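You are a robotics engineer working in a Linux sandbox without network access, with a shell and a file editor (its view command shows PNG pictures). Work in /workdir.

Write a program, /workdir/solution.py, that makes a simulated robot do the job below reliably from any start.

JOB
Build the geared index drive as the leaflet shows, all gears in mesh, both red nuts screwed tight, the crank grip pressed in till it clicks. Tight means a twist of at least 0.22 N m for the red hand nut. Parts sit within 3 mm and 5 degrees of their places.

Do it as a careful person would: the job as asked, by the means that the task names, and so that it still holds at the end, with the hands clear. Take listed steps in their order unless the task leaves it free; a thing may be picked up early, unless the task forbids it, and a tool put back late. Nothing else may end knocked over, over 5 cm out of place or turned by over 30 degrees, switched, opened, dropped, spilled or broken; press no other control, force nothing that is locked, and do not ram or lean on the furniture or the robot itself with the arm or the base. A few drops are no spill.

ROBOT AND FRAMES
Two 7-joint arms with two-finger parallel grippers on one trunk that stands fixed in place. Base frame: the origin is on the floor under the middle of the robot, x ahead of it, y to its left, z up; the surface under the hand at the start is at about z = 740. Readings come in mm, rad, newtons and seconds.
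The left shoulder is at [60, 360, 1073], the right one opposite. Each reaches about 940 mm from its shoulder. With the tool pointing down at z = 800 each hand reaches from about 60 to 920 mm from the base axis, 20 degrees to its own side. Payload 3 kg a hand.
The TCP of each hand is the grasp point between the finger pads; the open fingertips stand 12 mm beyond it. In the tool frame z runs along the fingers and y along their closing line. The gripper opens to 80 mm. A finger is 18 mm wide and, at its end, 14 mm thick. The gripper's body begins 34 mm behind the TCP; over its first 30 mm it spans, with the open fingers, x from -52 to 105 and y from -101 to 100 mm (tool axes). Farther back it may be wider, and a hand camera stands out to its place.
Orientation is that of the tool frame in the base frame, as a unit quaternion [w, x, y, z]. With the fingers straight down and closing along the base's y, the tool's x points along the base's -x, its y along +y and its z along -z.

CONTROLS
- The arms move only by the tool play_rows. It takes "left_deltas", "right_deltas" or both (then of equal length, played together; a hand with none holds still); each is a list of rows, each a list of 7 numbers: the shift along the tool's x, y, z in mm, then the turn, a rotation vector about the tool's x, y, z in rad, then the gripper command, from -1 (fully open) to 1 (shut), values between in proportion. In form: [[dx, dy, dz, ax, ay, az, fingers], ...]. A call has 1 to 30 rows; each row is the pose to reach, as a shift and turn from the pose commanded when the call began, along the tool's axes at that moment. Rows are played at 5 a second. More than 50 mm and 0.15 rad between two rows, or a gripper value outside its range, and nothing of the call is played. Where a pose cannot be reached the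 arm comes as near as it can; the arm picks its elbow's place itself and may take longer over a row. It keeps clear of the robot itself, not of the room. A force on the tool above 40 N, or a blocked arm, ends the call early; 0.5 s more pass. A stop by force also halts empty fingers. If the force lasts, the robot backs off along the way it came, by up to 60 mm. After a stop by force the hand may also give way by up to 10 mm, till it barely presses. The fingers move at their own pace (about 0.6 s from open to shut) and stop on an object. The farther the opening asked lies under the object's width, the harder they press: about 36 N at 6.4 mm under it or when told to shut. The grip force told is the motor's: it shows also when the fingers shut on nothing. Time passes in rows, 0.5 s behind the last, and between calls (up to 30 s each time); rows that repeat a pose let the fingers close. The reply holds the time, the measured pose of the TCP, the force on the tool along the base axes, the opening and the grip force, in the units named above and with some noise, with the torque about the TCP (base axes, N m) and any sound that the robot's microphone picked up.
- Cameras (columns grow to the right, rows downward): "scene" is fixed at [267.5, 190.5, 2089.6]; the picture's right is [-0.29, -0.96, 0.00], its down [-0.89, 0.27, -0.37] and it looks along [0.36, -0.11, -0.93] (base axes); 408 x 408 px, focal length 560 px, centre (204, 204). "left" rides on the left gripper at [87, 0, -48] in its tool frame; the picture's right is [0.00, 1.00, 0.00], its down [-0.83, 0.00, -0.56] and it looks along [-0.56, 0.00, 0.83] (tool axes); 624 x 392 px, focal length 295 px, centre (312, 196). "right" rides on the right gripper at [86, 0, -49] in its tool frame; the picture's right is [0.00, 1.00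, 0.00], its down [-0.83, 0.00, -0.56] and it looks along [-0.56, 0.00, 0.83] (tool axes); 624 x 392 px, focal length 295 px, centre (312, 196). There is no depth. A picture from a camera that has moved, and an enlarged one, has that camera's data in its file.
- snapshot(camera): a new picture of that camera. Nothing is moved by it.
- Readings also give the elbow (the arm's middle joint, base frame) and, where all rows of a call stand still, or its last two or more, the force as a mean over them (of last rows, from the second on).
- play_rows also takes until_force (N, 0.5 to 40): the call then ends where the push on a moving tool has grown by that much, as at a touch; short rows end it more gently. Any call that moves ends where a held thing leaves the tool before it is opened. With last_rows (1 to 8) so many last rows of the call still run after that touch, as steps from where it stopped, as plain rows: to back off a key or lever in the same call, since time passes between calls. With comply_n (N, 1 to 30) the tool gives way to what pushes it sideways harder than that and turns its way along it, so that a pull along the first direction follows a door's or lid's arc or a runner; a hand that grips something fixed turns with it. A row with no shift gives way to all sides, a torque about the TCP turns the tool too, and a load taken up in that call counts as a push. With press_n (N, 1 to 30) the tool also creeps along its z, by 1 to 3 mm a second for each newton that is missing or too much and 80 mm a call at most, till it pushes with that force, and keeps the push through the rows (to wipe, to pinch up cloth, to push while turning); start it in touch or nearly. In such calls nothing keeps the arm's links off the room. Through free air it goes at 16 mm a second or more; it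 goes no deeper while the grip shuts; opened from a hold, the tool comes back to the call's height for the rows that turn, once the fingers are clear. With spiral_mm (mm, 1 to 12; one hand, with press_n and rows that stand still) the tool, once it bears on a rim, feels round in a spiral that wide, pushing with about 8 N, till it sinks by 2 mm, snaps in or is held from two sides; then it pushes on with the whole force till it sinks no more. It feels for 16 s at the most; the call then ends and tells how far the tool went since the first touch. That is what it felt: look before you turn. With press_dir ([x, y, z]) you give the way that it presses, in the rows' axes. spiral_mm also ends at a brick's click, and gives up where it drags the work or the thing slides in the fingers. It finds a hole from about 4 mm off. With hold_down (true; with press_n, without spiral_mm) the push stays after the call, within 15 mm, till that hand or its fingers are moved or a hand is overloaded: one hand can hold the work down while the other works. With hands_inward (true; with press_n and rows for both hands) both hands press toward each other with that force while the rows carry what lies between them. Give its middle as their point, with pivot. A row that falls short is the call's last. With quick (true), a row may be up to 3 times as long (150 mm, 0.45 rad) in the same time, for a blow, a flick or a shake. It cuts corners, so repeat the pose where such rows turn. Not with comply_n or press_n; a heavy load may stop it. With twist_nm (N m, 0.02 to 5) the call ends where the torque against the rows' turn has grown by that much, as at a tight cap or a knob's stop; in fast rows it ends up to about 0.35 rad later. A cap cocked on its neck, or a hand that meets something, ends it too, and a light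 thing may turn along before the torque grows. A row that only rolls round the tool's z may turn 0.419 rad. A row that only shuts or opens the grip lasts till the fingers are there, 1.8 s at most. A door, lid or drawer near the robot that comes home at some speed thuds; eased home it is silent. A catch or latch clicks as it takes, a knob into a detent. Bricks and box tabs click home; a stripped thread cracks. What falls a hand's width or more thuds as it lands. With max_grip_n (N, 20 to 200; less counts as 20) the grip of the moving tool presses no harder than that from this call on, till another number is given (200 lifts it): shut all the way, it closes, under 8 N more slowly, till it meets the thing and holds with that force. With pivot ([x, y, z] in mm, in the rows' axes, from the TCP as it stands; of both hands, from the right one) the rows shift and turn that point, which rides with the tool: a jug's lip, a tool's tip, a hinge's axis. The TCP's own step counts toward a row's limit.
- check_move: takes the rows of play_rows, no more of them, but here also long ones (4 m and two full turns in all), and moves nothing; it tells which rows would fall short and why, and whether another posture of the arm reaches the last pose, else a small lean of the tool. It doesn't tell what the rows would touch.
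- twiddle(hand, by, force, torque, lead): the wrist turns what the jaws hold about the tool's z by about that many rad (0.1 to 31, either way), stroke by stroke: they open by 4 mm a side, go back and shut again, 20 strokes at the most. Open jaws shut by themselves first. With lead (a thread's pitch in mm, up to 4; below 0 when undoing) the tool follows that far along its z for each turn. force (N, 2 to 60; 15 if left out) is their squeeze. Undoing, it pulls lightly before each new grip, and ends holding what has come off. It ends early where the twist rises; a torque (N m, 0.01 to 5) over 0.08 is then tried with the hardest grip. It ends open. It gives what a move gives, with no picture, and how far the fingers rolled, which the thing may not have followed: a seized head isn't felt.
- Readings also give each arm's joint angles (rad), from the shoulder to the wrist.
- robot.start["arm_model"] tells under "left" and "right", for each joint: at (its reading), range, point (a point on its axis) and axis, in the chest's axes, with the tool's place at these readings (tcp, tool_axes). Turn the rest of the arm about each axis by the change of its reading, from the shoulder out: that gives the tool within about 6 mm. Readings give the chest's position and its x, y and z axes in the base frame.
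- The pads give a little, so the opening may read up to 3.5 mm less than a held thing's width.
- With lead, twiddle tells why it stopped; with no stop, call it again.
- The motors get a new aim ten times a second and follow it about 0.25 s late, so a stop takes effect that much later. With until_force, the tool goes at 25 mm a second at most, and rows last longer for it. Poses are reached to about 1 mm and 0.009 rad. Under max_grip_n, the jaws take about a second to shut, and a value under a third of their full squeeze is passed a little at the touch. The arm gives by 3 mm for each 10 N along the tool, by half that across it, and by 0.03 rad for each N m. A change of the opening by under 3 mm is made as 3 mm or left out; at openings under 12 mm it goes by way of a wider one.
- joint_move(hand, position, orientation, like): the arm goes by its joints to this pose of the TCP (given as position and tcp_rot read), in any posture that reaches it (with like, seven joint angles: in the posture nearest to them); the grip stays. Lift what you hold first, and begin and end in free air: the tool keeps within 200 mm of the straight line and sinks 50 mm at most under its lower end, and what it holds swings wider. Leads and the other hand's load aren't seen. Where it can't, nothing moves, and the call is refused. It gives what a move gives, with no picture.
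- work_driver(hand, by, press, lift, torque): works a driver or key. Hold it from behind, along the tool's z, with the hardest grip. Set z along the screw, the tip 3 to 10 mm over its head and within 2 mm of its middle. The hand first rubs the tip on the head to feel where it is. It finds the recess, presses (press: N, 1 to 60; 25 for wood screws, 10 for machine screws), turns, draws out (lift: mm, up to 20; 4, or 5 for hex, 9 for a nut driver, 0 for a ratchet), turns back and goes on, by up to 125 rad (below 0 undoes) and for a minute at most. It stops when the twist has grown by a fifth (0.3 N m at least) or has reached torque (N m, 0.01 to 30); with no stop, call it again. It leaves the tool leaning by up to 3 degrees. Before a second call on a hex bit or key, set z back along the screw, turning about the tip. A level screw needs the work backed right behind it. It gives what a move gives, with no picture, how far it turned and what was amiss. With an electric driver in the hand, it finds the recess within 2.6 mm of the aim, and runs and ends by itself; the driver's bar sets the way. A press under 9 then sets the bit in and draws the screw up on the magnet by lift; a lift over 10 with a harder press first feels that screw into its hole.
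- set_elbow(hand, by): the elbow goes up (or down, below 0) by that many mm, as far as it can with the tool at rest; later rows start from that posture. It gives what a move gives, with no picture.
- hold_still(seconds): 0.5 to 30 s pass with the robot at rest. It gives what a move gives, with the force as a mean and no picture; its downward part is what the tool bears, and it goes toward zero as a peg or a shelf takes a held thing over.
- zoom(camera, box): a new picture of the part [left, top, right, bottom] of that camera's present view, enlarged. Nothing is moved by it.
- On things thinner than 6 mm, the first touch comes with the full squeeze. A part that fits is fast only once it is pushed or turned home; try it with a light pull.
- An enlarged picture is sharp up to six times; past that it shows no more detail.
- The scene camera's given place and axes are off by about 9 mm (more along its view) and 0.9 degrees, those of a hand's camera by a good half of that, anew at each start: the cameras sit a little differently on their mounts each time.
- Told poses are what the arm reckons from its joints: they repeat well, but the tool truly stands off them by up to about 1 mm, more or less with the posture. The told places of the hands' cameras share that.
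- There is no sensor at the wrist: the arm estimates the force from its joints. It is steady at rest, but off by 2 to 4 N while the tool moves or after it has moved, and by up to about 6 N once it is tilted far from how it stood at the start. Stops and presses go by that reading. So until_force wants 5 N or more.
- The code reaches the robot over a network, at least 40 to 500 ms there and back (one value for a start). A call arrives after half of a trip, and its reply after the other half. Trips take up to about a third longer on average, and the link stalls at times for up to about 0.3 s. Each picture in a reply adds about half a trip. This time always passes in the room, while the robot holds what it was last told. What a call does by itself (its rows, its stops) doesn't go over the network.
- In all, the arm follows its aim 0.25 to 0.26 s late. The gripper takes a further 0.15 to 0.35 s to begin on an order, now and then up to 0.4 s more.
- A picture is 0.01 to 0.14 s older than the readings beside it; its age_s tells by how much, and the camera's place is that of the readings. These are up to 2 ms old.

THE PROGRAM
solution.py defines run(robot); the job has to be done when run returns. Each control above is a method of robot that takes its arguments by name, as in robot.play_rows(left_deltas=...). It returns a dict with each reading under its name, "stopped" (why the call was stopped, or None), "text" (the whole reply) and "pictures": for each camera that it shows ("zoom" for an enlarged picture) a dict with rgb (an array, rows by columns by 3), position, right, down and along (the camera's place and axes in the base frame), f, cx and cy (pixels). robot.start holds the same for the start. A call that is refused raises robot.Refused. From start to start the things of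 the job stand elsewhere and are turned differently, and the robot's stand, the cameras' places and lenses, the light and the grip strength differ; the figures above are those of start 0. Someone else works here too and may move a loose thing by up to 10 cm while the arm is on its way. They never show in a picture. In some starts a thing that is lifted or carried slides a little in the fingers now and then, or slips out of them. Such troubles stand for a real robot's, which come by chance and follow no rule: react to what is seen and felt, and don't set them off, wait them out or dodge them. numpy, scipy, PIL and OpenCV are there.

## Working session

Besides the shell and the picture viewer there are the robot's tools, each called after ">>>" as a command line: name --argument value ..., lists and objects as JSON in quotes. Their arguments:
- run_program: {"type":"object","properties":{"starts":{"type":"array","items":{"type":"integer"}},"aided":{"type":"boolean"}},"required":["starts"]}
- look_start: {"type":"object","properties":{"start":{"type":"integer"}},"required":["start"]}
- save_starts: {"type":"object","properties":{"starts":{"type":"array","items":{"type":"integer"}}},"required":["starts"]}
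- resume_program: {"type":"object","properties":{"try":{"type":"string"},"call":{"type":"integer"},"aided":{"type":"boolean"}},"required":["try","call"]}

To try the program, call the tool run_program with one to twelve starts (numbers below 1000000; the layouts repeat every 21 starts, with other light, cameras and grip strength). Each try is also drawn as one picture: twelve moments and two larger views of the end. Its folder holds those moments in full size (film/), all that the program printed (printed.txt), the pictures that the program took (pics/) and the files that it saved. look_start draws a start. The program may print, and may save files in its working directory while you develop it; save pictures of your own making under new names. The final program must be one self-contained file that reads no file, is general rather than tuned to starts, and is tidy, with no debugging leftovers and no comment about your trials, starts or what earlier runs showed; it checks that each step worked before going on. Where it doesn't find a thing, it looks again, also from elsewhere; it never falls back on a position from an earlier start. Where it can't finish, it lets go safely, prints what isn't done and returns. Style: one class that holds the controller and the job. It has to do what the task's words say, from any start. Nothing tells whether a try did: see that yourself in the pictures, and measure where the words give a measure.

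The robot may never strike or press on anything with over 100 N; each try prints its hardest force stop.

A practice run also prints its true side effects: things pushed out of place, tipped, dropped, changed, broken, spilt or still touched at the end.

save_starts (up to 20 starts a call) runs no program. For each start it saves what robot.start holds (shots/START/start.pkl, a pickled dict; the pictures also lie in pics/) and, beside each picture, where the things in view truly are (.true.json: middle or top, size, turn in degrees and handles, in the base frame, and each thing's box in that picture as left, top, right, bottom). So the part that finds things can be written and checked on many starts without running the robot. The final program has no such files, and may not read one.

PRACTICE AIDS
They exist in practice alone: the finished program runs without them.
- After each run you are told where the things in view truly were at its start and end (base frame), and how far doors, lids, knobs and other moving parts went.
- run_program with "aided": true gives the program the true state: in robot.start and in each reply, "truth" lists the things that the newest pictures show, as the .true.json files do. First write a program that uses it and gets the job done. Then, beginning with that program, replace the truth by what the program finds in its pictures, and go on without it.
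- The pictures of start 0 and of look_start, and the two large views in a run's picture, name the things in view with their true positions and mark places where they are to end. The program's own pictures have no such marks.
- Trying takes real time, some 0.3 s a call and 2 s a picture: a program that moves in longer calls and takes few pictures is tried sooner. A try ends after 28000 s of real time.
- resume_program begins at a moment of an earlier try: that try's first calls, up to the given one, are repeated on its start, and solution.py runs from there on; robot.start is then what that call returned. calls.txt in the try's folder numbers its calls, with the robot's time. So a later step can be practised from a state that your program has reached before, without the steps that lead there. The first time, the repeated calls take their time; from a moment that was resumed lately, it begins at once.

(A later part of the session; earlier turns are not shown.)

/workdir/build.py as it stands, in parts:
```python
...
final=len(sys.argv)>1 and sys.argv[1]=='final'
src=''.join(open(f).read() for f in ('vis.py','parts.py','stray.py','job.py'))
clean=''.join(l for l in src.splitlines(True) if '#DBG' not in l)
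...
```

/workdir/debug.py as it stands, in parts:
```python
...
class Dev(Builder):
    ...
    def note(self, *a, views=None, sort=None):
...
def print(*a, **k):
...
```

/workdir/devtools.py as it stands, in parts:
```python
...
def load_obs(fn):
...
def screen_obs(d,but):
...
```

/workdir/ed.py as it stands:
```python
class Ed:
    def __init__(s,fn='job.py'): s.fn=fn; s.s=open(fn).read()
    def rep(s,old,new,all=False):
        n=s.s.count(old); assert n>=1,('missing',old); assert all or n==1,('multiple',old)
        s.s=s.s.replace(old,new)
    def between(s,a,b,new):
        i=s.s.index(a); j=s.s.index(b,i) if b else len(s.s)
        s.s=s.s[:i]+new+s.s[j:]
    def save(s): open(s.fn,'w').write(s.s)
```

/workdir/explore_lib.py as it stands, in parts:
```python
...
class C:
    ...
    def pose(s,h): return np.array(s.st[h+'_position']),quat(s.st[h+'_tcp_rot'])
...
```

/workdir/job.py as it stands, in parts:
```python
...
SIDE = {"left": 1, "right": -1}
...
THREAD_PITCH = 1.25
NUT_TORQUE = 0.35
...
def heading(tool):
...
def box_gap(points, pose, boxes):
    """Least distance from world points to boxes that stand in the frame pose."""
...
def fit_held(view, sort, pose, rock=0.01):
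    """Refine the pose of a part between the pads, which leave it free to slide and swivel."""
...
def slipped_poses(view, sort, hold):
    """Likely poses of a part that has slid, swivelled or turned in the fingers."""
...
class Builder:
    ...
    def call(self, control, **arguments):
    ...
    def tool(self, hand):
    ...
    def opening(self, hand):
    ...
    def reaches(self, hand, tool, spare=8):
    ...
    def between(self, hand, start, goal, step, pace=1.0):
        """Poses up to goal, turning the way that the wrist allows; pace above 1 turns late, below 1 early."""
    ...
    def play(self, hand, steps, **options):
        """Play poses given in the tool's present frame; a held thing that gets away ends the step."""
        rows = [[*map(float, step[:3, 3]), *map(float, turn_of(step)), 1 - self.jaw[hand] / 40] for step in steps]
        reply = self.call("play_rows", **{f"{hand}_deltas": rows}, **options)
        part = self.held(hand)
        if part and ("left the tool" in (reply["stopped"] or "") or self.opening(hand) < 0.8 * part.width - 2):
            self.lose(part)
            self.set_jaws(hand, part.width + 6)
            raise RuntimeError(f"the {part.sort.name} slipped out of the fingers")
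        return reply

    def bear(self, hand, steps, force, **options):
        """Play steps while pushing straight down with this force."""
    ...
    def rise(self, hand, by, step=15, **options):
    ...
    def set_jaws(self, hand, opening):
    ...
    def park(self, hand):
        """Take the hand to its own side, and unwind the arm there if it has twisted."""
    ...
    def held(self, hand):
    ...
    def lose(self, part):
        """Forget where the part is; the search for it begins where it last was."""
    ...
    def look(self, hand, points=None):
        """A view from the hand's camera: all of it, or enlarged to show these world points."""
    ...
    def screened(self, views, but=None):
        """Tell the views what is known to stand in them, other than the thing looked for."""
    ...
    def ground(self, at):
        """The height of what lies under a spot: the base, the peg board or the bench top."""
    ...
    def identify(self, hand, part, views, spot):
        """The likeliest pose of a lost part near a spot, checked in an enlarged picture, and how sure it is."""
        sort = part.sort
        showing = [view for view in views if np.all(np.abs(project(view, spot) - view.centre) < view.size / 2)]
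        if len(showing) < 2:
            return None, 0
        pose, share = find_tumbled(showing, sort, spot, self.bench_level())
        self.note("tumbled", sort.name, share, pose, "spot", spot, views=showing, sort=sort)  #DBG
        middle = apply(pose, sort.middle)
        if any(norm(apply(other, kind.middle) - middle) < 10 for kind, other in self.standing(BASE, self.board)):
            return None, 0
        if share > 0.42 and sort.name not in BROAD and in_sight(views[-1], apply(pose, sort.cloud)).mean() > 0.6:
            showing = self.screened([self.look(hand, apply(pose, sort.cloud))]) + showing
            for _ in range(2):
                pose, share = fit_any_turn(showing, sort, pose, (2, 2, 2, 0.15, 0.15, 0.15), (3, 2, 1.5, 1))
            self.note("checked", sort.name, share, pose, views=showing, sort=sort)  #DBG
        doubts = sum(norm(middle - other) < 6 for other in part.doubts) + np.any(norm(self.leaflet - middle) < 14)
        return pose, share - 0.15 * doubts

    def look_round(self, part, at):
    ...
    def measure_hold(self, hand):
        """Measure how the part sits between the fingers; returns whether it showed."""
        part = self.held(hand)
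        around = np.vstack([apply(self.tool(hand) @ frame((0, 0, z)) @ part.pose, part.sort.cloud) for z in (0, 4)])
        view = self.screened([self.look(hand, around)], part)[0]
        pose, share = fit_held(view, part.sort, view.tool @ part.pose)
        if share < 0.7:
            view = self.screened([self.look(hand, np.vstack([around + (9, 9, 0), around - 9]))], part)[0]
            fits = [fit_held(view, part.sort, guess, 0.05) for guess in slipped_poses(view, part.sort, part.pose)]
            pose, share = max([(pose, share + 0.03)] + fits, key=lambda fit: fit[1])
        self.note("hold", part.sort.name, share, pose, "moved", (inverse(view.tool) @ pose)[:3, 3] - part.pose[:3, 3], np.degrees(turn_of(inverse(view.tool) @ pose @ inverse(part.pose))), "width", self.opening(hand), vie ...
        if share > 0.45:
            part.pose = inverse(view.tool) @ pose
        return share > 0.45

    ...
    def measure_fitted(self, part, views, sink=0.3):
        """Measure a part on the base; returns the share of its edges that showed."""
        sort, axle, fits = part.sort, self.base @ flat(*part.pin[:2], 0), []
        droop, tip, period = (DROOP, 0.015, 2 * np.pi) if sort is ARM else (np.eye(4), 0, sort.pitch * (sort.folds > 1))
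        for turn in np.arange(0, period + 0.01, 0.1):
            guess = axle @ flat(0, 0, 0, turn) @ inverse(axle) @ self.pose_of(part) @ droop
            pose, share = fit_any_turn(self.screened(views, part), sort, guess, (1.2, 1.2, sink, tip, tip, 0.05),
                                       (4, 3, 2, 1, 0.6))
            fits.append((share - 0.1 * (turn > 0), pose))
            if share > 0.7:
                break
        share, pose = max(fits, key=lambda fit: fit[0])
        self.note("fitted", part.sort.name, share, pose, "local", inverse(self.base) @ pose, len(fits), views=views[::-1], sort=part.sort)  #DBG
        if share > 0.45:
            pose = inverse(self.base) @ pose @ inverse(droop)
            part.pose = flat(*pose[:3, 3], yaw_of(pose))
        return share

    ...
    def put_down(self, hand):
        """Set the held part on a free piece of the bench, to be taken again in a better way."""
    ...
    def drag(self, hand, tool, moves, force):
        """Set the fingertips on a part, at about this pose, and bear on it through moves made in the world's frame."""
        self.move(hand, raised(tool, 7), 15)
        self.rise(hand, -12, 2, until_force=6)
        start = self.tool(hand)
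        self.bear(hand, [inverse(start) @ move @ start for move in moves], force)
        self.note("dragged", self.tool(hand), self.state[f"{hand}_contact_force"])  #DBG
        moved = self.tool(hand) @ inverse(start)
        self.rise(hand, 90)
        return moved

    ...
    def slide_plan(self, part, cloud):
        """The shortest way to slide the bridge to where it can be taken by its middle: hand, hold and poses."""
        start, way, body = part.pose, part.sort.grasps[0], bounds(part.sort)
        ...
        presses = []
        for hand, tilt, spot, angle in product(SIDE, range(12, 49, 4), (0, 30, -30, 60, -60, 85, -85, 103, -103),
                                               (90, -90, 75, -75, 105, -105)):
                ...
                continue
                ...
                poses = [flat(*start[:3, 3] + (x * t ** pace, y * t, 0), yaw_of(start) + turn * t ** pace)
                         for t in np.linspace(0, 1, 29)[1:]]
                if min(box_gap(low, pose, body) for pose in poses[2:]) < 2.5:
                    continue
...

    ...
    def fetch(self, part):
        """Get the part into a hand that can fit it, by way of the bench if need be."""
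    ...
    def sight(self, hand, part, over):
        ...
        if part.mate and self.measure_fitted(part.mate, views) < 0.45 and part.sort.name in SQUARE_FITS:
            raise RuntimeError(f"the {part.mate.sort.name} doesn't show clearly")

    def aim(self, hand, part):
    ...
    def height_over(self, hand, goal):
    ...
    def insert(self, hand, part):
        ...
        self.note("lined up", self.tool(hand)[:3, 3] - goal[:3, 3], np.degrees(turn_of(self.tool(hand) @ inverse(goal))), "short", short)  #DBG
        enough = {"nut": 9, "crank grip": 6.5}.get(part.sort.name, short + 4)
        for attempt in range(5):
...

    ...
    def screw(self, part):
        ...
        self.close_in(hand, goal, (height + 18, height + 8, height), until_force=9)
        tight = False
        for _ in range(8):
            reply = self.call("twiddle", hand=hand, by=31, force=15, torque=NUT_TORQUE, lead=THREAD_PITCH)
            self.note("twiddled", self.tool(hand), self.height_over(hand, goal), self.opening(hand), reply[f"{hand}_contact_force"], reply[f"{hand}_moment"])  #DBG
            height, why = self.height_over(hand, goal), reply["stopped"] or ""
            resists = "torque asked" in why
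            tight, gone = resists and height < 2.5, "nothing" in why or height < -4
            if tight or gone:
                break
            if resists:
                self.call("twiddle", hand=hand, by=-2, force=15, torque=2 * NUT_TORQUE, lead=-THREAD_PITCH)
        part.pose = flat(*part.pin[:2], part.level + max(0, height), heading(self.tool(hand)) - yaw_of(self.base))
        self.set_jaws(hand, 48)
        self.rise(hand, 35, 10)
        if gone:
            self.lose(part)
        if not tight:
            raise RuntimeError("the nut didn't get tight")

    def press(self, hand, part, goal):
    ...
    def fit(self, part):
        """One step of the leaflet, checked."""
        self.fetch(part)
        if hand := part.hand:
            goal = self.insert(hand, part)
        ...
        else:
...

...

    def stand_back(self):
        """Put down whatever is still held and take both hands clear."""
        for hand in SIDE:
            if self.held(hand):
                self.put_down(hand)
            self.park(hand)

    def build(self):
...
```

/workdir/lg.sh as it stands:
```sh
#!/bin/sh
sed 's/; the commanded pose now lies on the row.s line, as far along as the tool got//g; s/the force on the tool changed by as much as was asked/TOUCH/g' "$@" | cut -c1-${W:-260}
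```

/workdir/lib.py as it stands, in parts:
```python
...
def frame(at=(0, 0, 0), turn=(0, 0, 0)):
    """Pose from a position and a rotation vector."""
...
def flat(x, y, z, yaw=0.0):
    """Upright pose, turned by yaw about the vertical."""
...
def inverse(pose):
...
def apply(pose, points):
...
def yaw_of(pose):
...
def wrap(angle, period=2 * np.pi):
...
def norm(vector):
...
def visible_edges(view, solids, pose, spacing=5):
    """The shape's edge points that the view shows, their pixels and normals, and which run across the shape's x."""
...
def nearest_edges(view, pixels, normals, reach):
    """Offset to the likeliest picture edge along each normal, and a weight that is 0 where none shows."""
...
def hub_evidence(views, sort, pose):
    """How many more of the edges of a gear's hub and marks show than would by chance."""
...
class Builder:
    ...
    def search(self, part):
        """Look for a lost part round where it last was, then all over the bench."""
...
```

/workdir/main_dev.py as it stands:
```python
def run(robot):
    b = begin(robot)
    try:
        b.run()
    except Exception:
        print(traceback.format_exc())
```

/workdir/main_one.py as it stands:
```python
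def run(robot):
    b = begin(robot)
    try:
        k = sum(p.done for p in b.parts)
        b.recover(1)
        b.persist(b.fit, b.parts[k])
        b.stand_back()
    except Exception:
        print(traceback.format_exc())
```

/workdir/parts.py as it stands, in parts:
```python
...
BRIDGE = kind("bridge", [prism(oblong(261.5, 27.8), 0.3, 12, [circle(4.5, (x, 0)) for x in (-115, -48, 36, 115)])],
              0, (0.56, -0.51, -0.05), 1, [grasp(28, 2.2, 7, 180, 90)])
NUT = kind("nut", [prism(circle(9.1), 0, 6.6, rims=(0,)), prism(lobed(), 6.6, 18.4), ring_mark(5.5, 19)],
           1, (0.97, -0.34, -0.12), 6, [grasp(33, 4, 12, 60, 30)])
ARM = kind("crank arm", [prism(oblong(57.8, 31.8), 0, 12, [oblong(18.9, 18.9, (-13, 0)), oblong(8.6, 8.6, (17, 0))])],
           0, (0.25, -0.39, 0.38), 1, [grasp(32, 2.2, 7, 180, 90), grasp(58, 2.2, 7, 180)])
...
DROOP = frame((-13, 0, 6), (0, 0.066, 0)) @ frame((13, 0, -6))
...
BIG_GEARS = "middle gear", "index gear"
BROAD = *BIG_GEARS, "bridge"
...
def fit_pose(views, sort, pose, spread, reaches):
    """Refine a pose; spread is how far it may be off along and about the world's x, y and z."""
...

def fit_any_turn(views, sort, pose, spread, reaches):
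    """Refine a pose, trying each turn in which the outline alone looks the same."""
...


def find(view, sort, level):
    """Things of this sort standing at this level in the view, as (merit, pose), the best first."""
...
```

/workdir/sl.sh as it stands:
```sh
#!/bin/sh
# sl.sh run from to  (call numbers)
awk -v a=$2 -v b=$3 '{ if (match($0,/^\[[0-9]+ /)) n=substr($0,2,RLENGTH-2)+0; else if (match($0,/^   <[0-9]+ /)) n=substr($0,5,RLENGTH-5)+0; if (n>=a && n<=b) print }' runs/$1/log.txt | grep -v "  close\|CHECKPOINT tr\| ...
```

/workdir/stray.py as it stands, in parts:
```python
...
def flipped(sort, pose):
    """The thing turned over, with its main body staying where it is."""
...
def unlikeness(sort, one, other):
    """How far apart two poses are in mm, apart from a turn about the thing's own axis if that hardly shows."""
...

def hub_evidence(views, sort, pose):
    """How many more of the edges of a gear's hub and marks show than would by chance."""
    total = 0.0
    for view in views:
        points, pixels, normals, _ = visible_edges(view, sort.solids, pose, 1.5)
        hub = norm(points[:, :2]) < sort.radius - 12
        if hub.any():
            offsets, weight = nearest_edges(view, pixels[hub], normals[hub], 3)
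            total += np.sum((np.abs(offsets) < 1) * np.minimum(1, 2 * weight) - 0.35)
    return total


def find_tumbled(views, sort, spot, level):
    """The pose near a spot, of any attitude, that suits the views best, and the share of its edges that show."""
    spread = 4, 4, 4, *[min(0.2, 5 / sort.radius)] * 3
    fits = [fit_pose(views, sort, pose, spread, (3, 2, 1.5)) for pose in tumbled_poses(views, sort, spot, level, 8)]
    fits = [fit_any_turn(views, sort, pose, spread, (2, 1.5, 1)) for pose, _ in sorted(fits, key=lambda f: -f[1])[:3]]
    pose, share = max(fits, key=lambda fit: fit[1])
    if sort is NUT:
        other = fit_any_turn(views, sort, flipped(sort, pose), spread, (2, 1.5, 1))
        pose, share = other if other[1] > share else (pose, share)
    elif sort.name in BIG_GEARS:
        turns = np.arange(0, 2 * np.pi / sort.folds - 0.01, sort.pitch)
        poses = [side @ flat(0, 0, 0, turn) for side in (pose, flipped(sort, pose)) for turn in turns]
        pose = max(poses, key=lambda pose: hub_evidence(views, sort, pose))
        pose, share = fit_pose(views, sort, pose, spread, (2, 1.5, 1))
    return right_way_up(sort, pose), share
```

```bash
cd /workdir && for s in 105 106 107 108 109 110 111 112 113 114; do echo == $s; grep " slide \|dragged\|relocate bridge\|tumbled bridge\|direct bridge" runs/026_start$s/log.txt | cut -c1-170; done
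```

```text
== 105
[359 597s]  slide left <865.0 125.1 766.9 yaw -1.4 lean 156.0> to <839.1 322.3 740.3 yaw -81.4 lean 0.0>
[377 632s]  slide left <865.0 125.1 766.9 yaw -1.4 lean 156.0> to <839.1 322.3 740.3 yaw -81.4 lean 0.0>
[381 641s] o045 relocate bridge 0.83 <859.4 22.9 739.9 yaw -91.4 lean 0.0>
[384 651s]  dragged <828.3 422.8 766.5 yaw 8.1 lean 155.1> [0.8, -0.8, 7.9]
[387 654s] o046 relocate bridge 0.23 <842.8 308.8 740.6 yaw -81.7 lean 0.0>
[396 672s] o047 tumbled bridge 0.90 <849.5 310.2 740.0 yaw -78.8 lean 1.4> spot [849.28 310.21 746.48]
[396 672s]  slide left <855.6 311.4 766.1 yaw 11.2 lean 168.0> to <839.4 310.1 740.5 yaw -78.8 lean 0.0>
[400 709s] o048 relocate bridge 0.94 <849.1 309.9 740.2 yaw -78.8 lean 0.0>
[403 719s]  dragged <847.6 310.8 765.6 yaw 11.2 lean 167.8> [1.0, 1.2, 11.6]
[406 723s] o049 relocate bridge 0.36 <843.7 308.9 740.2 yaw -78.9 lean 0.0>
[415 740s] o050 tumbled bridge 0.91 <848.7 309.9 740.1 yaw -78.8 lean 1.4> spot [848.32 310.3  746.48]
[415 740s]  direct bridge 12.26 left 0 <848.6 309.8 754.7 yaw 101.2 lean 180.0>
[418 776s] o051 relocate bridge 0.83 <848.5 309.6 740.6 yaw -79.0 lean 0.0>
== 106
[413 837s]  slide left <869.1 117.2 767.4 yaw -1.4 lean 156.0> to <835.0 287.3 740.8 yaw -71.4 lean 0.0>
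[431 878s]  slide left <869.1 117.2 767.4 yaw -1.4 lean 156.0> to <835.0 287.3 740.8 yaw -71.4 lean 0.0>
[435 889s] o053 relocate bridge 0.87 <864.3 87.7 740.5 yaw -91.4 lean 0.0>
[438 900s]  dragged <832.0 315.4 767.2 yaw 18.1 lean 155.8> [1.4, -0.8, 9.2]
[441 904s] o054 relocate bridge 0.88 <836.5 283.9 740.7 yaw -73.7 lean 0.0>
[441 904s]  direct bridge 6.51 left 0 <836.5 283.9 754.9 yaw 106.3 lean 180.0>
[444 911s] o055 relocate bridge 0.89 <836.8 283.9 741.1 yaw -73.7 lean 0.0>
== 107
[349 599s]  slide left <875.2 145.0 767.2 yaw 3.0 lean 156.0> to <837.3 281.9 740.6 yaw -77.0 lean 0.0>
[352 605s] o042 relocate bridge 0.87 <877.0 41.9 740.1 yaw -86.8 lean 0.0>
[355 615s]  dragged <819.4 380.8 766.8 yaw 12.9 lean 155.5> [4.8, -3.5, 6.6]
[358 618s] o043 relocate bridge 0.86 <837.2 280.8 740.2 yaw -76.8 lean 0.0>
[358 618s]  direct bridge 7.68 left 0 <837.2 280.8 754.4 yaw 103.2 lean 180.0>
[361 624s] o044 relocate bridge 0.80 <837.5 280.6 740.7 yaw -76.9 lean 0.0>
== 108
[362 599s]  slide left <866.1 185.1 766.5 yaw 8.2 lean 160.0> to <836.4 282.6 740.1 yaw -71.8 lean 0.0>
[381 636s]  slide left <866.1 185.1 766.5 yaw 8.2 lean 160.0> to <836.4 282.6 740.1 yaw -71.8 lean 0.0>
[385 645s] o045 relocate bridge 0.81 <875.5 83.2 740.6 yaw -82.1 lean 0.0>
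[388 654s]  dragged <810.1 381.4 766.8 yaw 18.0 lean 159.7> [2.0, -2.4, 9.0]
[391 658s] o046 relocate bridge 0.20 <843.6 270.7 740.5 yaw -72.9 lean 0.0>
[400 674s] o047 tumbled bridge 0.91 <850.1 263.6 739.4 yaw -72.9 lean 1.3> spot [849.47 263.29 746.46]
[400 674s]  slide left <856.0 265.4 766.1 yaw 17.1 lean 168.0> to <839.9 303.5 740.5 yaw -72.9 lean 0.0>
[404 713s] o048 relocate bridge 0.85 <849.6 263.4 740.6 yaw -73.0 lean 0.0>
[407 723s]  dragged <847.4 303.8 765.9 yaw 17.2 lean 167.8> [1.4, -6.6, 9.1]
[410 726s] o049 relocate bridge 0.26 <840.8 296.4 740.4 yaw -72.7 lean 0.0>
[419 743s] o050 tumbled bridge 0.88 <846.6 277.7 739.9 yaw -72.6 lean 0.6> spot [847.18 277.51 746.46]
[419 743s]  slide left <852.6 279.6 766.1 yaw 17.4 lean 168.0> to <836.6 297.7 740.5 yaw -72.6 lean 0.0>
[423 782s] o051 relocate bridge 0.87 <846.8 277.8 740.5 yaw -72.7 lean 0.0>
[426 792s]  dragged <844.0 297.6 765.8 yaw 17.2 lean 167.6> [2.1, -7.1, 10.3]
[429 796s] o052 relocate bridge 0.30 <844.6 282.8 740.6 yaw -72.7 lean 0.0>
[438 812s] o053 tumbled bridge 0.91 <845.8 280.0 739.3 yaw -72.6 lean 1.2> spot [845.21 279.68 746.46]
[438 812s]  slide left <851.7 281.8 766.1 yaw 17.4 lean 168.0> to <835.7 300.0 740.5 yaw -72.6 lean 0.0>
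[442 851s] o054 relocate bridge 0.88 <845.6 280.2 740.4 yaw -72.7 lean 0.0>
[445 861s]  dragged <842.9 299.9 765.9 yaw 17.4 lean 167.7> [3.3, -6.3, 9.4]
[448 864s] o055 relocate bridge 0.27 <838.5 301.2 740.6 yaw -72.7 lean 0.0>
[457 881s] o056 tumbled bridge 0.88 <844.9 282.3 739.5 yaw -72.6 lean 1.0> spot [844.3  281.96 746.46]
[457 881s]  slide left <850.8 284.1 766.1 yaw 17.4 lean 168.0> to <834.8 302.3 740.5 yaw -72.6 lean 0.0>
[461 919s] o057 relocate bridge 0.88 <844.7 282.4 740.5 yaw -72.7 lean 0.0>
[464 929s]  dragged <842.5 302.0 766.1 yaw 17.3 lean 167.6> [2.2, -5.9, 9.1]
[467 933s] o058 relocate bridge 0.25 <837.7 289.2 740.5 yaw -72.7 lean 0.0>
[476 949s] o059 tumbled bridge 0.90 <844.2 282.9 739.5 yaw -72.6 lean 1.0> spot [843.87 282.77 746.46]
[476 949s]  slide left <850.2 284.7 766.1 yaw 17.4 lean 168.0> to <834.1 302.9 740.5 yaw -72.6 lean 0.0>
[480 988s] o060 relocate bridge 0.87 <844.0 283.0 740.3 yaw -72.7 lean 0.0>
[483 998s]  dragged <842.3 303.2 765.9 yaw 17.4 lean 167.6> [1.4, -5.9, 10.2]
[486 1001s] o061 relocate bridge 0.40 <841.4 291.2 740.5 yaw -72.7 lean 0.0>
[495 1018s] o062 tumbled bridge 0.92 <844.0 282.9 739.8 yaw -72.7 lean 1.0> spot [843.75 282.7  746.46]
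[495 1018s]  direct bridge 20.45 left 0 <843.9 282.9 754.7 yaw 107.3 lean 180.0>
[498 1054s] o063 relocate bridge 0.80 <844.4 283.7 740.4 yaw -72.6 lean 0.0>
== 109
[340 562s]  slide left <876.1 107.4 767.1 yaw -6.1 lean 152.0> to <834.8 323.1 740.3 yaw -76.1 lean 0.0>
[359 600s]  slide left <876.1 107.4 767.1 yaw -6.1 lean 152.0> to <834.8 323.1 740.3 yaw -76.1 lean 0.0>
[363 610s] o043 relocate bridge 0.83 <864.4 23.9 740.0 yaw -96.0 lean 0.0>
[366 620s]  dragged <817.7 404.6 767.0 yaw 13.5 lean 151.5> [2.3, -2.8, 8.6]
[369 623s] o044 relocate bridge 0.91 <834.6 320.1 740.2 yaw -76.5 lean 0.0>
[369 623s]  direct bridge 5.37 left 0 <834.6 320.1 754.4 yaw 103.5 lean 180.0>
[372 629s] o045 relocate bridge 0.84 <835.8 320.7 740.8 yaw -76.6 lean 0.0>
== 110
[340 544s]  slide left <871.1 120.7 767.3 yaw 0.5 lean 156.0> to <838.4 295.7 740.7 yaw -79.5 lean 0.0>
[343 551s] o041 relocate bridge 0.88 <868.3 35.5 740.5 yaw -89.5 lean 0.0>
[346 561s]  dragged <828.9 377.3 767.0 yaw 10.2 lean 155.7> [1.5, -5.3, 11.1]
[349 564s] o042 relocate bridge 0.86 <840.0 291.4 740.4 yaw -79.8 lean 0.0>
[349 564s]  direct bridge 7.93 left 0 <840.0 291.4 754.6 yaw 100.2 lean 180.0>
[352 571s] o043 relocate bridge 0.92 <840.4 291.5 740.8 yaw -79.9 lean 0.0>
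== 111
[349 706s]  slide left <892.2 243.0 766.6 yaw 4.9 lean 156.0> to <836.1 298.0 740.0 yaw -75.1 lean 0.0>
[368 750s]  slide left <892.2 243.0 766.6 yaw 4.9 lean 156.0> to <836.1 298.0 740.0 yaw -75.1 lean 0.0>
[372 759s] o043 relocate bridge 0.90 <896.0 157.2 739.7 yaw -85.1 lean 0.0>
[375 771s]  dragged <818.7 380.1 766.6 yaw 14.8 lean 155.8> [0.9, -2.7, 9.9]
[378 775s] o044 relocate bridge 0.84 <836.7 296.1 739.7 yaw -75.9 lean 0.0>
[378 775s]  direct bridge 6.63 left 0 <836.7 296.1 753.9 yaw 104.1 lean 180.0>
[381 782s] o045 relocate bridge 0.79 <836.9 295.9 740.0 yaw -76.0 lean 0.0>
== 112
[340 536s]  slide left <889.5 115.1 767.2 yaw -9.0 lean 148.0> to <838.9 296.0 740.3 yaw -79.0 lean 0.0>
[343 543s] o041 relocate bridge 0.77 <879.0 57.2 740.0 yaw -98.8 lean 0.0>
[346 553s]  dragged <830.3 352.5 767.0 yaw 10.9 lean 147.2> [0.6, -5.3, 11.6]
[349 556s] o042 relocate bridge 0.11 <840.2 294.2 740.3 yaw -78.9 lean 0.0>
[358 573s] o043 tumbled bridge 0.91 <848.4 275.5 740.5 yaw -81.8 lean 0.5> spot [848.46 275.64 746.27]
[358 573s]  slide left <854.5 276.4 765.9 yaw 8.2 lean 168.0> to <838.3 295.5 740.3 yaw -76.8 lean 0.0>
[376 635s]  slide left <854.5 276.4 765.9 yaw 8.2 lean 168.0> to <838.3 295.5 740.3 yaw -76.8 lean 0.0>
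[380 643s] o046 relocate bridge 0.98 <848.4 275.3 740.5 yaw -81.9 lean 0.0>
[383 653s]  dragged <847.3 295.0 765.8 yaw 13.1 lean 167.3> [4.5, -3.4, 8.9]
[386 656s] o047 relocate bridge 0.23 <843.5 278.4 740.4 yaw -77.7 lean 0.0>
[395 673s] o048 tumbled bridge 0.90 <845.4 278.9 740.5 yaw -81.4 lean 0.5> spot [845.41 279.03 746.27]
[395 673s]  direct bridge 11.73 left 0 <845.3 278.9 754.5 yaw 98.6 lean 180.0>
[398 707s] o049 relocate bridge 0.86 <846.0 278.9 740.4 yaw -81.4 lean 0.0>
== 113
[342 576s]  slide left <911.1 184.1 767.4 yaw -23.2 lean 144.0> to <836.2 302.3 740.4 yaw -78.2 lean 0.0>
[345 584s] o041 relocate bridge 0.84 <895.3 82.3 739.6 yaw -97.9 lean 0.0>
[348 594s]  dragged <816.9 399.9 766.8 yaw -3.3 lean 143.1> [0.2, -6.0, 12.5]
[351 597s] o042 relocate bridge 0.77 <836.8 299.5 740.1 yaw -78.3 lean 0.0>
[351 597s]  direct bridge 6.16 left 0 <836.8 299.5 754.3 yaw 101.7 lean 180.0>
[354 604s] o043 relocate bridge 0.86 <837.2 299.0 740.5 yaw -78.4 lean 0.0>
== 114
[361 644s]  slide left <862.1 155.7 766.4 yaw 7.2 lean 160.0> to <835.3 275.7 740.0 yaw -72.8 lean 0.0>
[380 683s]  slide left <862.1 155.7 766.4 yaw 7.2 lean 160.0> to <835.3 275.7 740.0 yaw -72.8 lean 0.0>
[384 692s] o045 relocate bridge 0.92 <864.9 95.0 739.3 yaw -82.8 lean 0.0>
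[387 703s]  dragged <823.8 333.0 765.9 yaw 17.0 lean 159.8> [3.4, -1.9, 9.0]
[390 706s] o046 relocate bridge 0.87 <836.1 273.8 739.4 yaw -73.3 lean 0.0>
[390 706s]  direct bridge 7.28 left 0 <836.1 273.8 753.6 yaw 106.7 lean 180.0>
[393 713s] o047 relocate bridge 0.83 <836.2 273.7 739.9 yaw -73.4 lean 0.0>
```

```bash
cd /workdir && cat > t39.py <<'E'
import os; os.environ['OMP_NUM_THREADS']='1'
from devtools import *
import glob,sys,re
def evidence(views, sort, pose):
    total = 0.0
    for view in views:
        points, pixels, normals, _ = visible_edges(view, sort.solids, pose)
        hub = norm(points[:, :2]) < sort.radius - 12
        if hub.any():
            close = max(1, 0.4 * view.f / norm(pose[:3, 3] - view.pose[:3, 3]))
            offsets, weight = nearest_edges(view, pixels[hub], normals[hub], int(3 * close))
            total += np.sum((np.abs(offsets) < close) * np.minimum(1, 2 * weight) - 0.35)
    return total
for run in sys.argv[1:]:
    for j in sorted(glob.glob(f'runs/{run}/o*_*.jpg')):
        m=re.search(r'(o\d+)_(relocate|fitted)_(middle_gear|crank_gear|pinion|index_gear)',j)
        if not m: continue
        d=load_obs(f'runs/{run}/{m[1]}.pkl'); b=screen_obs(d,'own'); s=d['sort']
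        turns=np.arange(0,2*np.pi/s.folds-0.01,s.pitch)
        ev=[evidence(d['views'],s,d['pose']@flat(0,0,0,a)) for a in turns]
        ev0=[hub_evidence(d['views'],s,d['pose']@flat(0,0,0,a)) for a in turns]
        if ev[0]<max(ev[1:])+8: print(run,m[1],m[2],m[3],np.round(ev),np.round(ev0))
E
(python t39.py $(cd runs; ls -d 026_start10[5-9]) > /tmp/a.txt & python t39.py $(cd runs; ls -d 026_start11*) > /tmp/b.txt; wait); cat /tmp/a.txt /tmp/b.txt
```

```text
026_start106 o040 fitted pinion [ 3. -2. -2.] [10. -2. -4.]
026_start107 o031 fitted pinion [0. 0. 0.] [0. 0. 0.]
026_start108 o021 fitted middle_gear [16.  6.  5.  0.  4. 10.] [50.  7. -4. -4. -1. 20.]
026_start108 o032 fitted pinion [ 0.  1. -1.] [-0.  2. -1.]
026_start109 o030 fitted pinion [0. 0. 0.] [0. 0. 0.]
026_start111 o030 fitted pinion [0. 0. 0.] [0. 0. 0.]
026_start112 o030 fitted pinion [ 3. -1.  0.] [18. -6. -7.]
026_start113 o030 fitted pinion [ 2. -3. -3.] [ 6. -9. -8.]
026_start114 o032 fitted pinion [ 6. -1. -1.] [18. -7. -6.]
026_start115 o019 fitted middle_gear [ 0. -2.  1. -0. -0. -1.] [-1. -8.  4. -2. -6. -2.]
026_start115 o025 fitted middle_gear [-14.  -6.  16. 112.  17.  -8.] [-51. -51. -29. -30. -38. -46.]
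026_start115 o026 fitted middle_gear [-14.  -2.  13.  99.  22. -11.] [-44. -49. -42. -29. -37. -40.]
026_start115 o029 fitted middle_gear [-16.  -6.  17. 116.  23. -11.] [-50. -50. -32. -29. -40. -41.]
026_start115 o030 fitted middle_gear [-22.  -2.  19. 106.  21. -12.] [-53. -46. -38. -26. -40. -41.]
026_start115 o033 fitted middle_gear [-13.  -3.  15. 116.  24.  -1.] [-58. -45. -37. -37. -38. -46.]
026_start115 o034 fitted middle_gear [ -8.  -7.   5. 118.  22.  -2.] [-54. -44. -47. -22. -44. -50.]
026_start115 o037 fitted middle_gear [ -3.  -2.  15. 106.  25.  -0.] [-51. -42. -46.  -8. -42. -46.]
026_start115 o038 fitted middle_gear [ -2.   0.   8. 106.  21.  -3.] [-50. -40. -46. -32. -41. -45.]
026_start115 o041 fitted middle_gear [ -8.  -7.   6. 114.  21.  -0.] [-47. -39. -40. -40. -40. -47.]
026_start115 o042 fitted middle_gear [ -5.   2.  11. 103.  18.  -2.] [-54. -38. -45. -11. -44. -51.]
```

```bash
cd /workdir && python - <<'E'
from ed import Ed
e=Ed('stray.py')
e.between("def hub_evidence(", "def find_tumbled(", "")
e.between("    if sort is NUT:\n        other = fit_any_turn", "        turns = np.arange(0, 2 * np.pi / sort.folds - 0.01", "    if sort.name in BIG_GEARS:\n")
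e.save()
e=Ed('parts.py')
e.between("def fit_any_turn(", "def find(view", '''def hub_evidence(views, sort, pose):
    """How many more of the edges inside a thing's outline (hub, holes, marks) show than would by chance."""
    total = 0.0
    for view in views:
        close = max(1, 0.4 * view.f / norm(pose[:3, 3] - view.pose[:3, 3]))
        points, pixels, normals, _ = visible_edges(view, sort.solids, pose, 1.5 * close)
        hub = norm(points[:, :2]) < sort.radius - 12
        if hub.any():
            offsets, weight = nearest_edges(view, pixels[hub], normals[hub], int(3 * close))
            total += np.sum((np.abs(offsets) < close) * np.minimum(1, 2 * weight) - 0.35)
    return total


def fit_any_turn(views, sort, pose, spread, reaches):
    """Refine a pose, trying each turn in which the outline alone looks the same."""
    starts = product((0, 6, -6, 12, -12) if sort is BRIDGE else (0,), (0, 0.35, -0.35) if sort is NUT else (0,))
    pose, share = max((fit_pose(views, sort, pose @ flat(x, 0, 0, a), spread, reaches) for x, a in starts),
                      key=lambda fit: fit[1])
    turns = np.arange(sort.pitch, 2 * np.pi / sort.folds - 0.01, sort.pitch) if sort.folds else []
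    if share < 0.4 or not len(turns):
        return pose, share
    other = max((pose @ flat(0, 0, 0, turn) for turn in turns), key=lambda turned: hub_evidence(views, sort, turned))
    fit = fit_pose(views, sort, other, spread, reaches[-2:])
    if sort.folds == 1:
        return fit if fit[1] > share + 0.01 else (pose, share)
    return fit if hub_evidence(views, sort, fit[0]) > hub_evidence(views, sort, pose) + 4 else (pose, share)


''')
e.save()
e=Ed('job.py')
# measure_hold
e.between("        pose, share = fit_held(view, part.sort, view.tool @ part.pose)\n", "        self.note(\"hold\"", '''        pose, share = fit_held(view, sort, view.tool @ part.pose)
        if share < 0.7:
            view = self.screened([self.look(hand, np.vstack([around + (9, 9, 0), around - 9]))], part)[0]
            was = view.tool @ part.pose
            fits = [fit_held(view, sort, guess, 0.05) for guess in [was] + slipped_poses(view, sort, part.pose)]
            pose, share = max([(pose, share + 0.03)] + fits,
                              key=lambda fit: fit[1] - min(0.1, unlikeness(sort, fit[0], was) / 40))
        turn = yaw_of(inverse(view.tool @ part.pose) @ pose)
        pose = pose @ flat(0, 0, 0, wrap(turn, sort.pitch) * (sort.folds > 0) - turn)
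''')
e.rep('''        part = self.held(hand)
        around = np.vstack([apply(self.tool(hand) @ frame((0, 0, z)) @ part.pose, part.sort.cloud) for z in (0, 4)])
''','''        part, sort = self.held(hand), self.held(hand).sort
        around = np.vstack([apply(self.tool(hand) @ frame((0, 0, z)) @ part.pose, sort.cloud) for z in (0, 4)])
''')
# fitted turn search
e.rep('''        droop, tip, period = (DROOP, 0.015, 2 * np.pi) if sort is ARM else (np.eye(4), 0, sort.pitch * (sort.folds > 1))
        for turn in np.arange(0, period + 0.01, 0.1):
''','''        droop, tip = (DROOP, 0.015) if sort is ARM else (np.eye(4), 0)
        period = 2 * np.pi / sort.folds if sort.folds and sort is not BRIDGE else 0
        for turn in sorted(wrap(np.arange(0, period, 0.1), period) if period else [0], key=abs):
''')
e.rep("fits.append((share - 0.1 * (turn > 0), pose))","fits.append((share - 0.1 * (abs(turn) > 0.01), pose))")
# nut side
e.rep('''            self.note("checked", sort.name''','''            self.note("checked", sort.name''')
e.rep('''            for _ in range(2):
                pose, share = fit_any_turn(showing, sort, pose, (2, 2, 2, 0.15, 0.15, 0.15), (3, 2, 1.5, 1))
            self.note("checked", sort.name, share, pose, views=showing, sort=sort)  #DBG
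        doubts = sum(norm(middle - other) < 6 for other in part.doubts) + np.any(norm(self.leaflet - middle) < 14)
        return pose, share - 0.15 * doubts
''','''        fits = []
        for pose in (pose, flipped(sort, pose))[:1 + (sort is NUT)]:
            for _ in range(2 * (sort.name not in BROAD)):
                pose, share = fit_any_turn(showing, sort, pose, (2, 2, 2, 0.15, 0.15, 0.15), (3, 2, 1.5, 1))
            self.note("checked", sort.name, share, pose, views=showing, sort=sort)  #DBG
            hovers = 3.5 < abs(apply(pose, sort.cloud)[:, 2].min() - self.ground(middle)) < 7.5
            fits.append((pose, share - 0.12 * hovers * (sort is NUT)))
        pose, share = max(fits, key=lambda fit: fit[1])
        doubts = sum(norm(middle - other) < 6 for other in part.doubts) + np.any(norm(self.leaflet - middle) < 14)
        return pose, share - 0.15 * doubts
''')
# grip threshold and mate recovery
e.rep('"crank grip": 6.5}','"crank grip": 3}')
e.rep('''            raise RuntimeError(f"the {part.mate.sort.name} doesn't show clearly")
''','''            part.mate.done = False
            raise RuntimeError(f"the {part.mate.sort.name} isn't seen in its place")
''')
e.rep('''        """One step of the leaflet, checked."""
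        self.fetch(part)
''','''        """One step of the leaflet, checked; first the step that it builds on, if that has come into doubt."""
        if part.mate and not part.mate.done:
            self.empty_hands()
            self.fit(part.mate)
        self.fetch(part)
''')
e.rep('''    def stand_back(self):
        """Put down whatever is still held and take both hands clear."""
        for hand in SIDE:
            if self.held(hand):
                self.put_down(hand)
            self.park(hand)
''','''    def empty_hands(self):
        for hand in SIDE:
            if self.held(hand):
                self.put_down(hand)

    def stand_back(self):
        """Put down whatever is still held and take both hands clear."""
        self.empty_hands()
        for hand in SIDE:
            self.park(hand)
''')
# screw
e.between("        tight = False\n        for _ in range(8):", "        self.set_jaws(hand, 48)", '''        for _ in range(8):
            reply = self.call("twiddle", hand=hand, by=31, force=15, torque=NUT_TORQUE, lead=THREAD_PITCH)
            self.note("twiddled", self.tool(hand), self.height_over(hand, goal), self.opening(hand), reply[f"{hand}_contact_force"], reply[f"{hand}_moment"], reply["fingers rolled"], height)  #DBG
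            height, why = height - reply["fingers rolled"] / (2 * np.pi) * THREAD_PITCH, reply["stopped"] or ""
            resists, lag = "torque asked" in why, self.height_over(hand, goal) - max(0, height)
            tight, gone = resists and height < 3, "nothing" in why or height < -8
            if tight or gone:
                break
            if resists:
                self.call("twiddle", hand=hand, by=-2, force=15, torque=2 * NUT_TORQUE, lead=-THREAD_PITCH)
                height += THREAD_PITCH / np.pi
            elif abs(lag) > 2.5:
                self.rise(hand, -lag, 2, until_force=7)
        part.pose = flat(*part.pin[:2], part.level + max(0, height), heading(self.tool(hand)) - yaw_of(self.base))
''')
e.rep('''        if gone:
            self.lose(part)
        if not tight:
            raise''','''        if not tight:
            self.lose(part)
            raise''')
# slide
e.rep("product(SIDE, range(12, 49, 4), (0, 30","product(SIDE, range(24, 49, 4), (0, 30")
e.rep('''                         for t in np.linspace(0, 1, 29)[1:]]
                if min(box_gap(low, pose, body) for pose in poses[2:]) < 2.5:''','''                         for t in np.linspace(0, 1, int(np.clip(np.hypot(x, y) / 8, 7, 27)))[1:]]
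                if min(box_gap(low, pose, body) for pose in poses[2:]) < 2.5:''')
e.rep("self.bear(hand, [inverse(start) @ move @ start for move in moves], force)","self.bear(hand, [np.eye(4)] * 3 + [inverse(start) @ move @ start for move in moves], force)")
e.save()
E
python build.py; grep -n "fingers rolled" runs/026_start108/calls.txt | head -2; ls runs/026_start108 | grep -v "^o[0-9]\|^ck\|^tr0"; sed -n '/def identify/,/def look_round/p' job.py
```

```text
calls.txt
film
film.png
log.txt
pics
printed.txt
solution.py
trace.txt
truth.txt
    def identify(self, hand, part, views, spot):
        """The likeliest pose of a lost part near a spot, checked in an enlarged picture, and how sure it is."""
        sort = part.sort
        showing = [view for view in views if np.all(np.abs(project(view, spot) - view.centre) < view.size / 2)]
        if len(showing) < 2:
            return None, 0
        pose, share = find_tumbled(showing, sort, spot, self.bench_level())
        self.note("tumbled", sort.name, share, pose, "spot", spot, views=showing, sort=sort)  #DBG
        middle = apply(pose, sort.middle)
        if any(norm(apply(other, kind.middle) - middle) < 10 for kind, other in self.standing(BASE, self.board)):
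            return None, 0
        if share > 0.42 and sort.name not in BROAD and in_sight(views[-1], apply(pose, sort.cloud)).mean() > 0.6:
            showing = self.screened([self.look(hand, apply(pose, sort.cloud))]) + showing
        fits = []
        for pose in (pose, flipped(sort, pose))[:1 + (sort is NUT)]:
            for _ in range(2 * (sort.name not in BROAD)):
                pose, share = fit_any_turn(showing, sort, pose, (2, 2, 2, 0.15, 0.15, 0.15), (3, 2, 1.5, 1))
            self.note("checked", sort.name, share, pose, views=showing, sort=sort)  #DBG
            hovers = 3.5 < abs(apply(pose, sort.cloud)[:, 2].min() - self.ground(middle)) < 7.5
            fits.append((pose, share - 0.12 * hovers * (sort is NUT)))
        pose, share = max(fits, key=lambda fit: fit[1])
        doubts = sum(norm(middle - other) < 6 for other in part.doubts) + np.any(norm(self.leaflet - middle) < 14)
        return pose, share - 0.15 * doubts

    def look_round(self, part, at):
```

```bash
cd /workdir && python - <<'E'
from ed import Ed
e=Ed('job.py')
e.rep('''            height, why = height - reply["fingers rolled"] / (2 * np.pi) * THREAD_PITCH, reply["stopped"] or ""
''','''            height -= float(reply.get("fingers rolled", 0)) / (2 * np.pi) * THREAD_PITCH
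            why = reply["stopped"] or ""
''')
e.rep('reply["fingers rolled"], height)','repr(reply.get("fingers rolled")), height)')
e.save()
E
cp main_one.py main_dev.py; python build.py runs/026_start111/tr0555.pkl; python -c "import solution"
```

```text
resume at call 555
```

>>> resume_program --try "026_start111" --call 555 --aided true

```text
start 111: the program ran to its end; ended at 1744 s after 139 calls; force stops 0; side effects: none; picture: runs/027_start111/film.png
truly, at the start (base frame, mm): short white spacer middle [667.0, 274.0, 753.0], turned -79.0 degrees; short white spacer middle [655.0, 333.0, 753.0], turned -79.0 degrees; tall blue spacer middle [644.0, 392.0, 759.0], turned -79.0 degrees; middle gear middle [673.0, -153.0, 752.0], turned -99.0 degrees; crank gear middle [820.0, 312.0, 760.0], turned -88.0 degrees; walnut pinion middle [668.0, -305.0, 746.0], turned -69.0 degrees; marked index gear middle [818.0, -328.0, 752.0], turned -111.0 degrees; beech pillar middle [731.0, 287.0, 771.0], turned -79.0 degrees; beech pillar middle [719.0, 346.0, 771.0], turned -79.0 degrees; cherry bridge middle [896.0, 157.0, 746.0], turned -85.0 degrees; crank arm middle [826.0, 405.0, 746.0], turned -116.0 degrees; red hand nut middle [810.0, -194.0, 749.0], turned -122.0 degrees; red hand nut middle [888.0, -95.0, 749.0], turned -68.0 degrees; crank grip middle [707.0, 404.0, 771.0], turned -79.0 degrees; peg board middle [687.0, 342.0, 751.0], turned -79.0 degrees; drive base middle [730.0, 70.0, 785.0], turned -90.0 degrees
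truly, at the end (base frame, mm): middle gear middle [750.0, 114.0, 778.0], turned -1.0 degrees; crank gear middle [688.0, 150.0, 786.0], turned -73.0 degrees; walnut pinion middle [750.0, 115.0, 784.0], turned -91.0 degrees; marked index gear middle [750.0, 30.0, 791.0], turned -74.0 degrees; beech pillar middle [750.0, 181.0, 780.0], turned -81.0 degrees; beech pillar middle [750.0, -49.0, 780.0], turned -156.0 degrees; cherry bridge middle [750.0, 66.0, 809.0], turned -90.0 degrees; crank arm middle [684.0, 163.0, 800.0], turned 107.0 degrees; red hand nut middle [750.0, -49.0, 824.0], turned -116.0 degrees; red hand nut middle [750.0, 181.0, 824.0], turned 7.0 degrees; crank grip middle [678.0, 180.0, 816.0], turned -91.0 degrees; peg board middle [687.0, 342.0, 751.0], turned -79.0 degrees
Trouble: the crank arm isn't seen in its place
Trouble: the crank arm isn't seated
```

```bash
cd /workdir; ./sl.sh 027_start111 0 9999 | cut -c1-190
```

```text
[559 1436s] o001 fitted crank arm 0.25 <678.4 141.5 793.8 yaw -131.1 lean 3.7> local <-70.6 -51.0 34.9 yaw -41.0 lean 3.7> 63
!! Trouble: the crank arm isn't seen in its place
[560 1441s]  rest <574.3 10.8 740.1 yaw -30.1 lean 0.0>
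[563 1454s] o002 hold crank grip 0.91 <571.5 13.2 764.4 yaw -30.2 lean 2.6> moved [ 3.06  0.9  -1.82] [-1.29  2.03  0.13] width 19.90
[569 1463s] o003 fitted crank arm 0.00 <683.2 163.1 794.1 yaw 105.9 lean 3.8> local <-92.2 -46.2 35.2 yaw -164.0 lean 3.8> 63
[573 1469s] o004 fitted crank arm 0.16 <683.7 162.3 793.6 yaw 106.6 lean 4.0> local <-91.4 -45.7 34.7 yaw -163.3 lean 4.0> 63
[577 1480s] o005 fitted crank arm 0.35 <681.7 162.0 794.6 yaw 111.1 lean 3.7> local <-91.1 -47.7 35.7 yaw -158.8 lean 3.7> 63
!! Trouble: the crank arm isn't seated
[612 1550s] o006 tumbled crank arm 0.75 <683.1 163.6 792.7 yaw 109.3 lean 47.5> spot [676.65 196.56 765.9 ]
[613 1550s] o007 checked crank arm 0.87 <683.6 163.8 792.5 yaw 110.0 lean 46.9>
[613 1550s]  ferry crank arm 4.90 4.90 left -12 <676.8 172.9 803.5 yaw 112.9 lean 144.8>
[616 1589s] o008 relocate crank arm 0.92 <683.0 163.6 792.9 yaw 109.8 lean 46.5>
[621 1598s]  gripped 3.22 31.30 22.00 [2.3, -0.4, 0.4]
[622 1600s]  rest <574.3 90.8 740.9 yaw 104.9 lean 0.0>
[626 1608s] o009 hold crank arm 0.71 <574.0 91.1 763.6 yaw 104.7 lean 0.4> moved [-0.38  0.16  0.18] [-0.07 -0.54  0.17] width 31.30
[630 1619s]  direct crank arm 5.26 left 0 <573.5 90.5 755.1 yaw -164.9 lean 180.0>
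[633 1625s] o010 relocate crank arm 0.85 <573.6 90.9 739.9 yaw 105.4 lean 0.0>
[638 1634s]  gripped 2.82 57.50 22.30 [0.3, 0.2, 2.1]
[642 1643s] o011 fitted crank gear 0.74 <687.3 150.9 766.3 yaw 19.0 lean 0.0> local <-80.1 -42.1 7.4 yaw 109.1 lean 0.0> 1
[645 1648s] o012 hold crank arm 0.81 <684.1 164.0 824.0 yaw 108.1 lean 0.9> moved [-0.78 -0.13 -0.48] [ 0.42 -0.87  0.66] width 57.50
[649 1653s]  lined up [-0.08  0.03 14.24] [ 0.09 -0.11 -0.01] short 0
[651 1657s]  lowered [ 0.12 -0.07 -0.66] [0.4, -0.2, 1.3] [0.03, 0.04, -0.01]
[655 1662s] o013 fitted crank arm 0.86 <682.8 163.3 793.4 yaw 109.6 lean 0.8> local <-92.5 -46.6 34.5 yaw -160.3 lean 0.8> 1
[655 1662s]  direct crank grip 0.17 left 0 <574.2 10.8 776.9 yaw 149.9 lean 180.0>
[658 1671s] o014 relocate crank grip 0.93 <573.2 11.9 739.5 yaw -30.1 lean 0.0>
[663 1679s]  gripped 2.66 19.90 21.90 [-0.4, -0.1, 0.8]
[668 1691s] o015 fitted crank arm 0.92 <682.6 163.1 793.8 yaw 109.4 lean 0.9> local <-92.2 -46.8 34.9 yaw -160.5 lean 0.9> 1
[671 1695s] o016 hold crank grip 0.83 <677.3 180.8 825.3 yaw -10.5 lean 0.3> moved [ 0.14  0.71 -0.96] [-0.37  0.03  0.  ] width 19.90
[675 1701s]  lined up [-0.17 -0.5  12.5 ] [-0.18 -0.11  0.05] short 0
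[677 1705s]  lowered [-0.07 -0.5  -0.6 ] [-0.7, -0.2, 1.5] [0.02, -0.02, 0.16]
[678 1709s]  pressed 13 <678.3 180.3 828.9 yaw 169.9 lean 179.0> -3.50 [-2.4, 1.6, 12.8]
   <679 play_rows> None ['heard: snap']
[679 1712s]  pressed 16 <678.1 180.1 827.6 yaw 169.9 lean 179.1> -4.80 [-4.0, 4.2, 16.6]
[686 1727s]  tip -0.75 [-0.5, -1.2, 3.9]
[693 1739s] o017 lean 0.99 <678.9 179.7 794.9 yaw 109.4 lean 3.4> local <-108.9 -50.5 36.0 yaw -160.5 lean 3.4>
```

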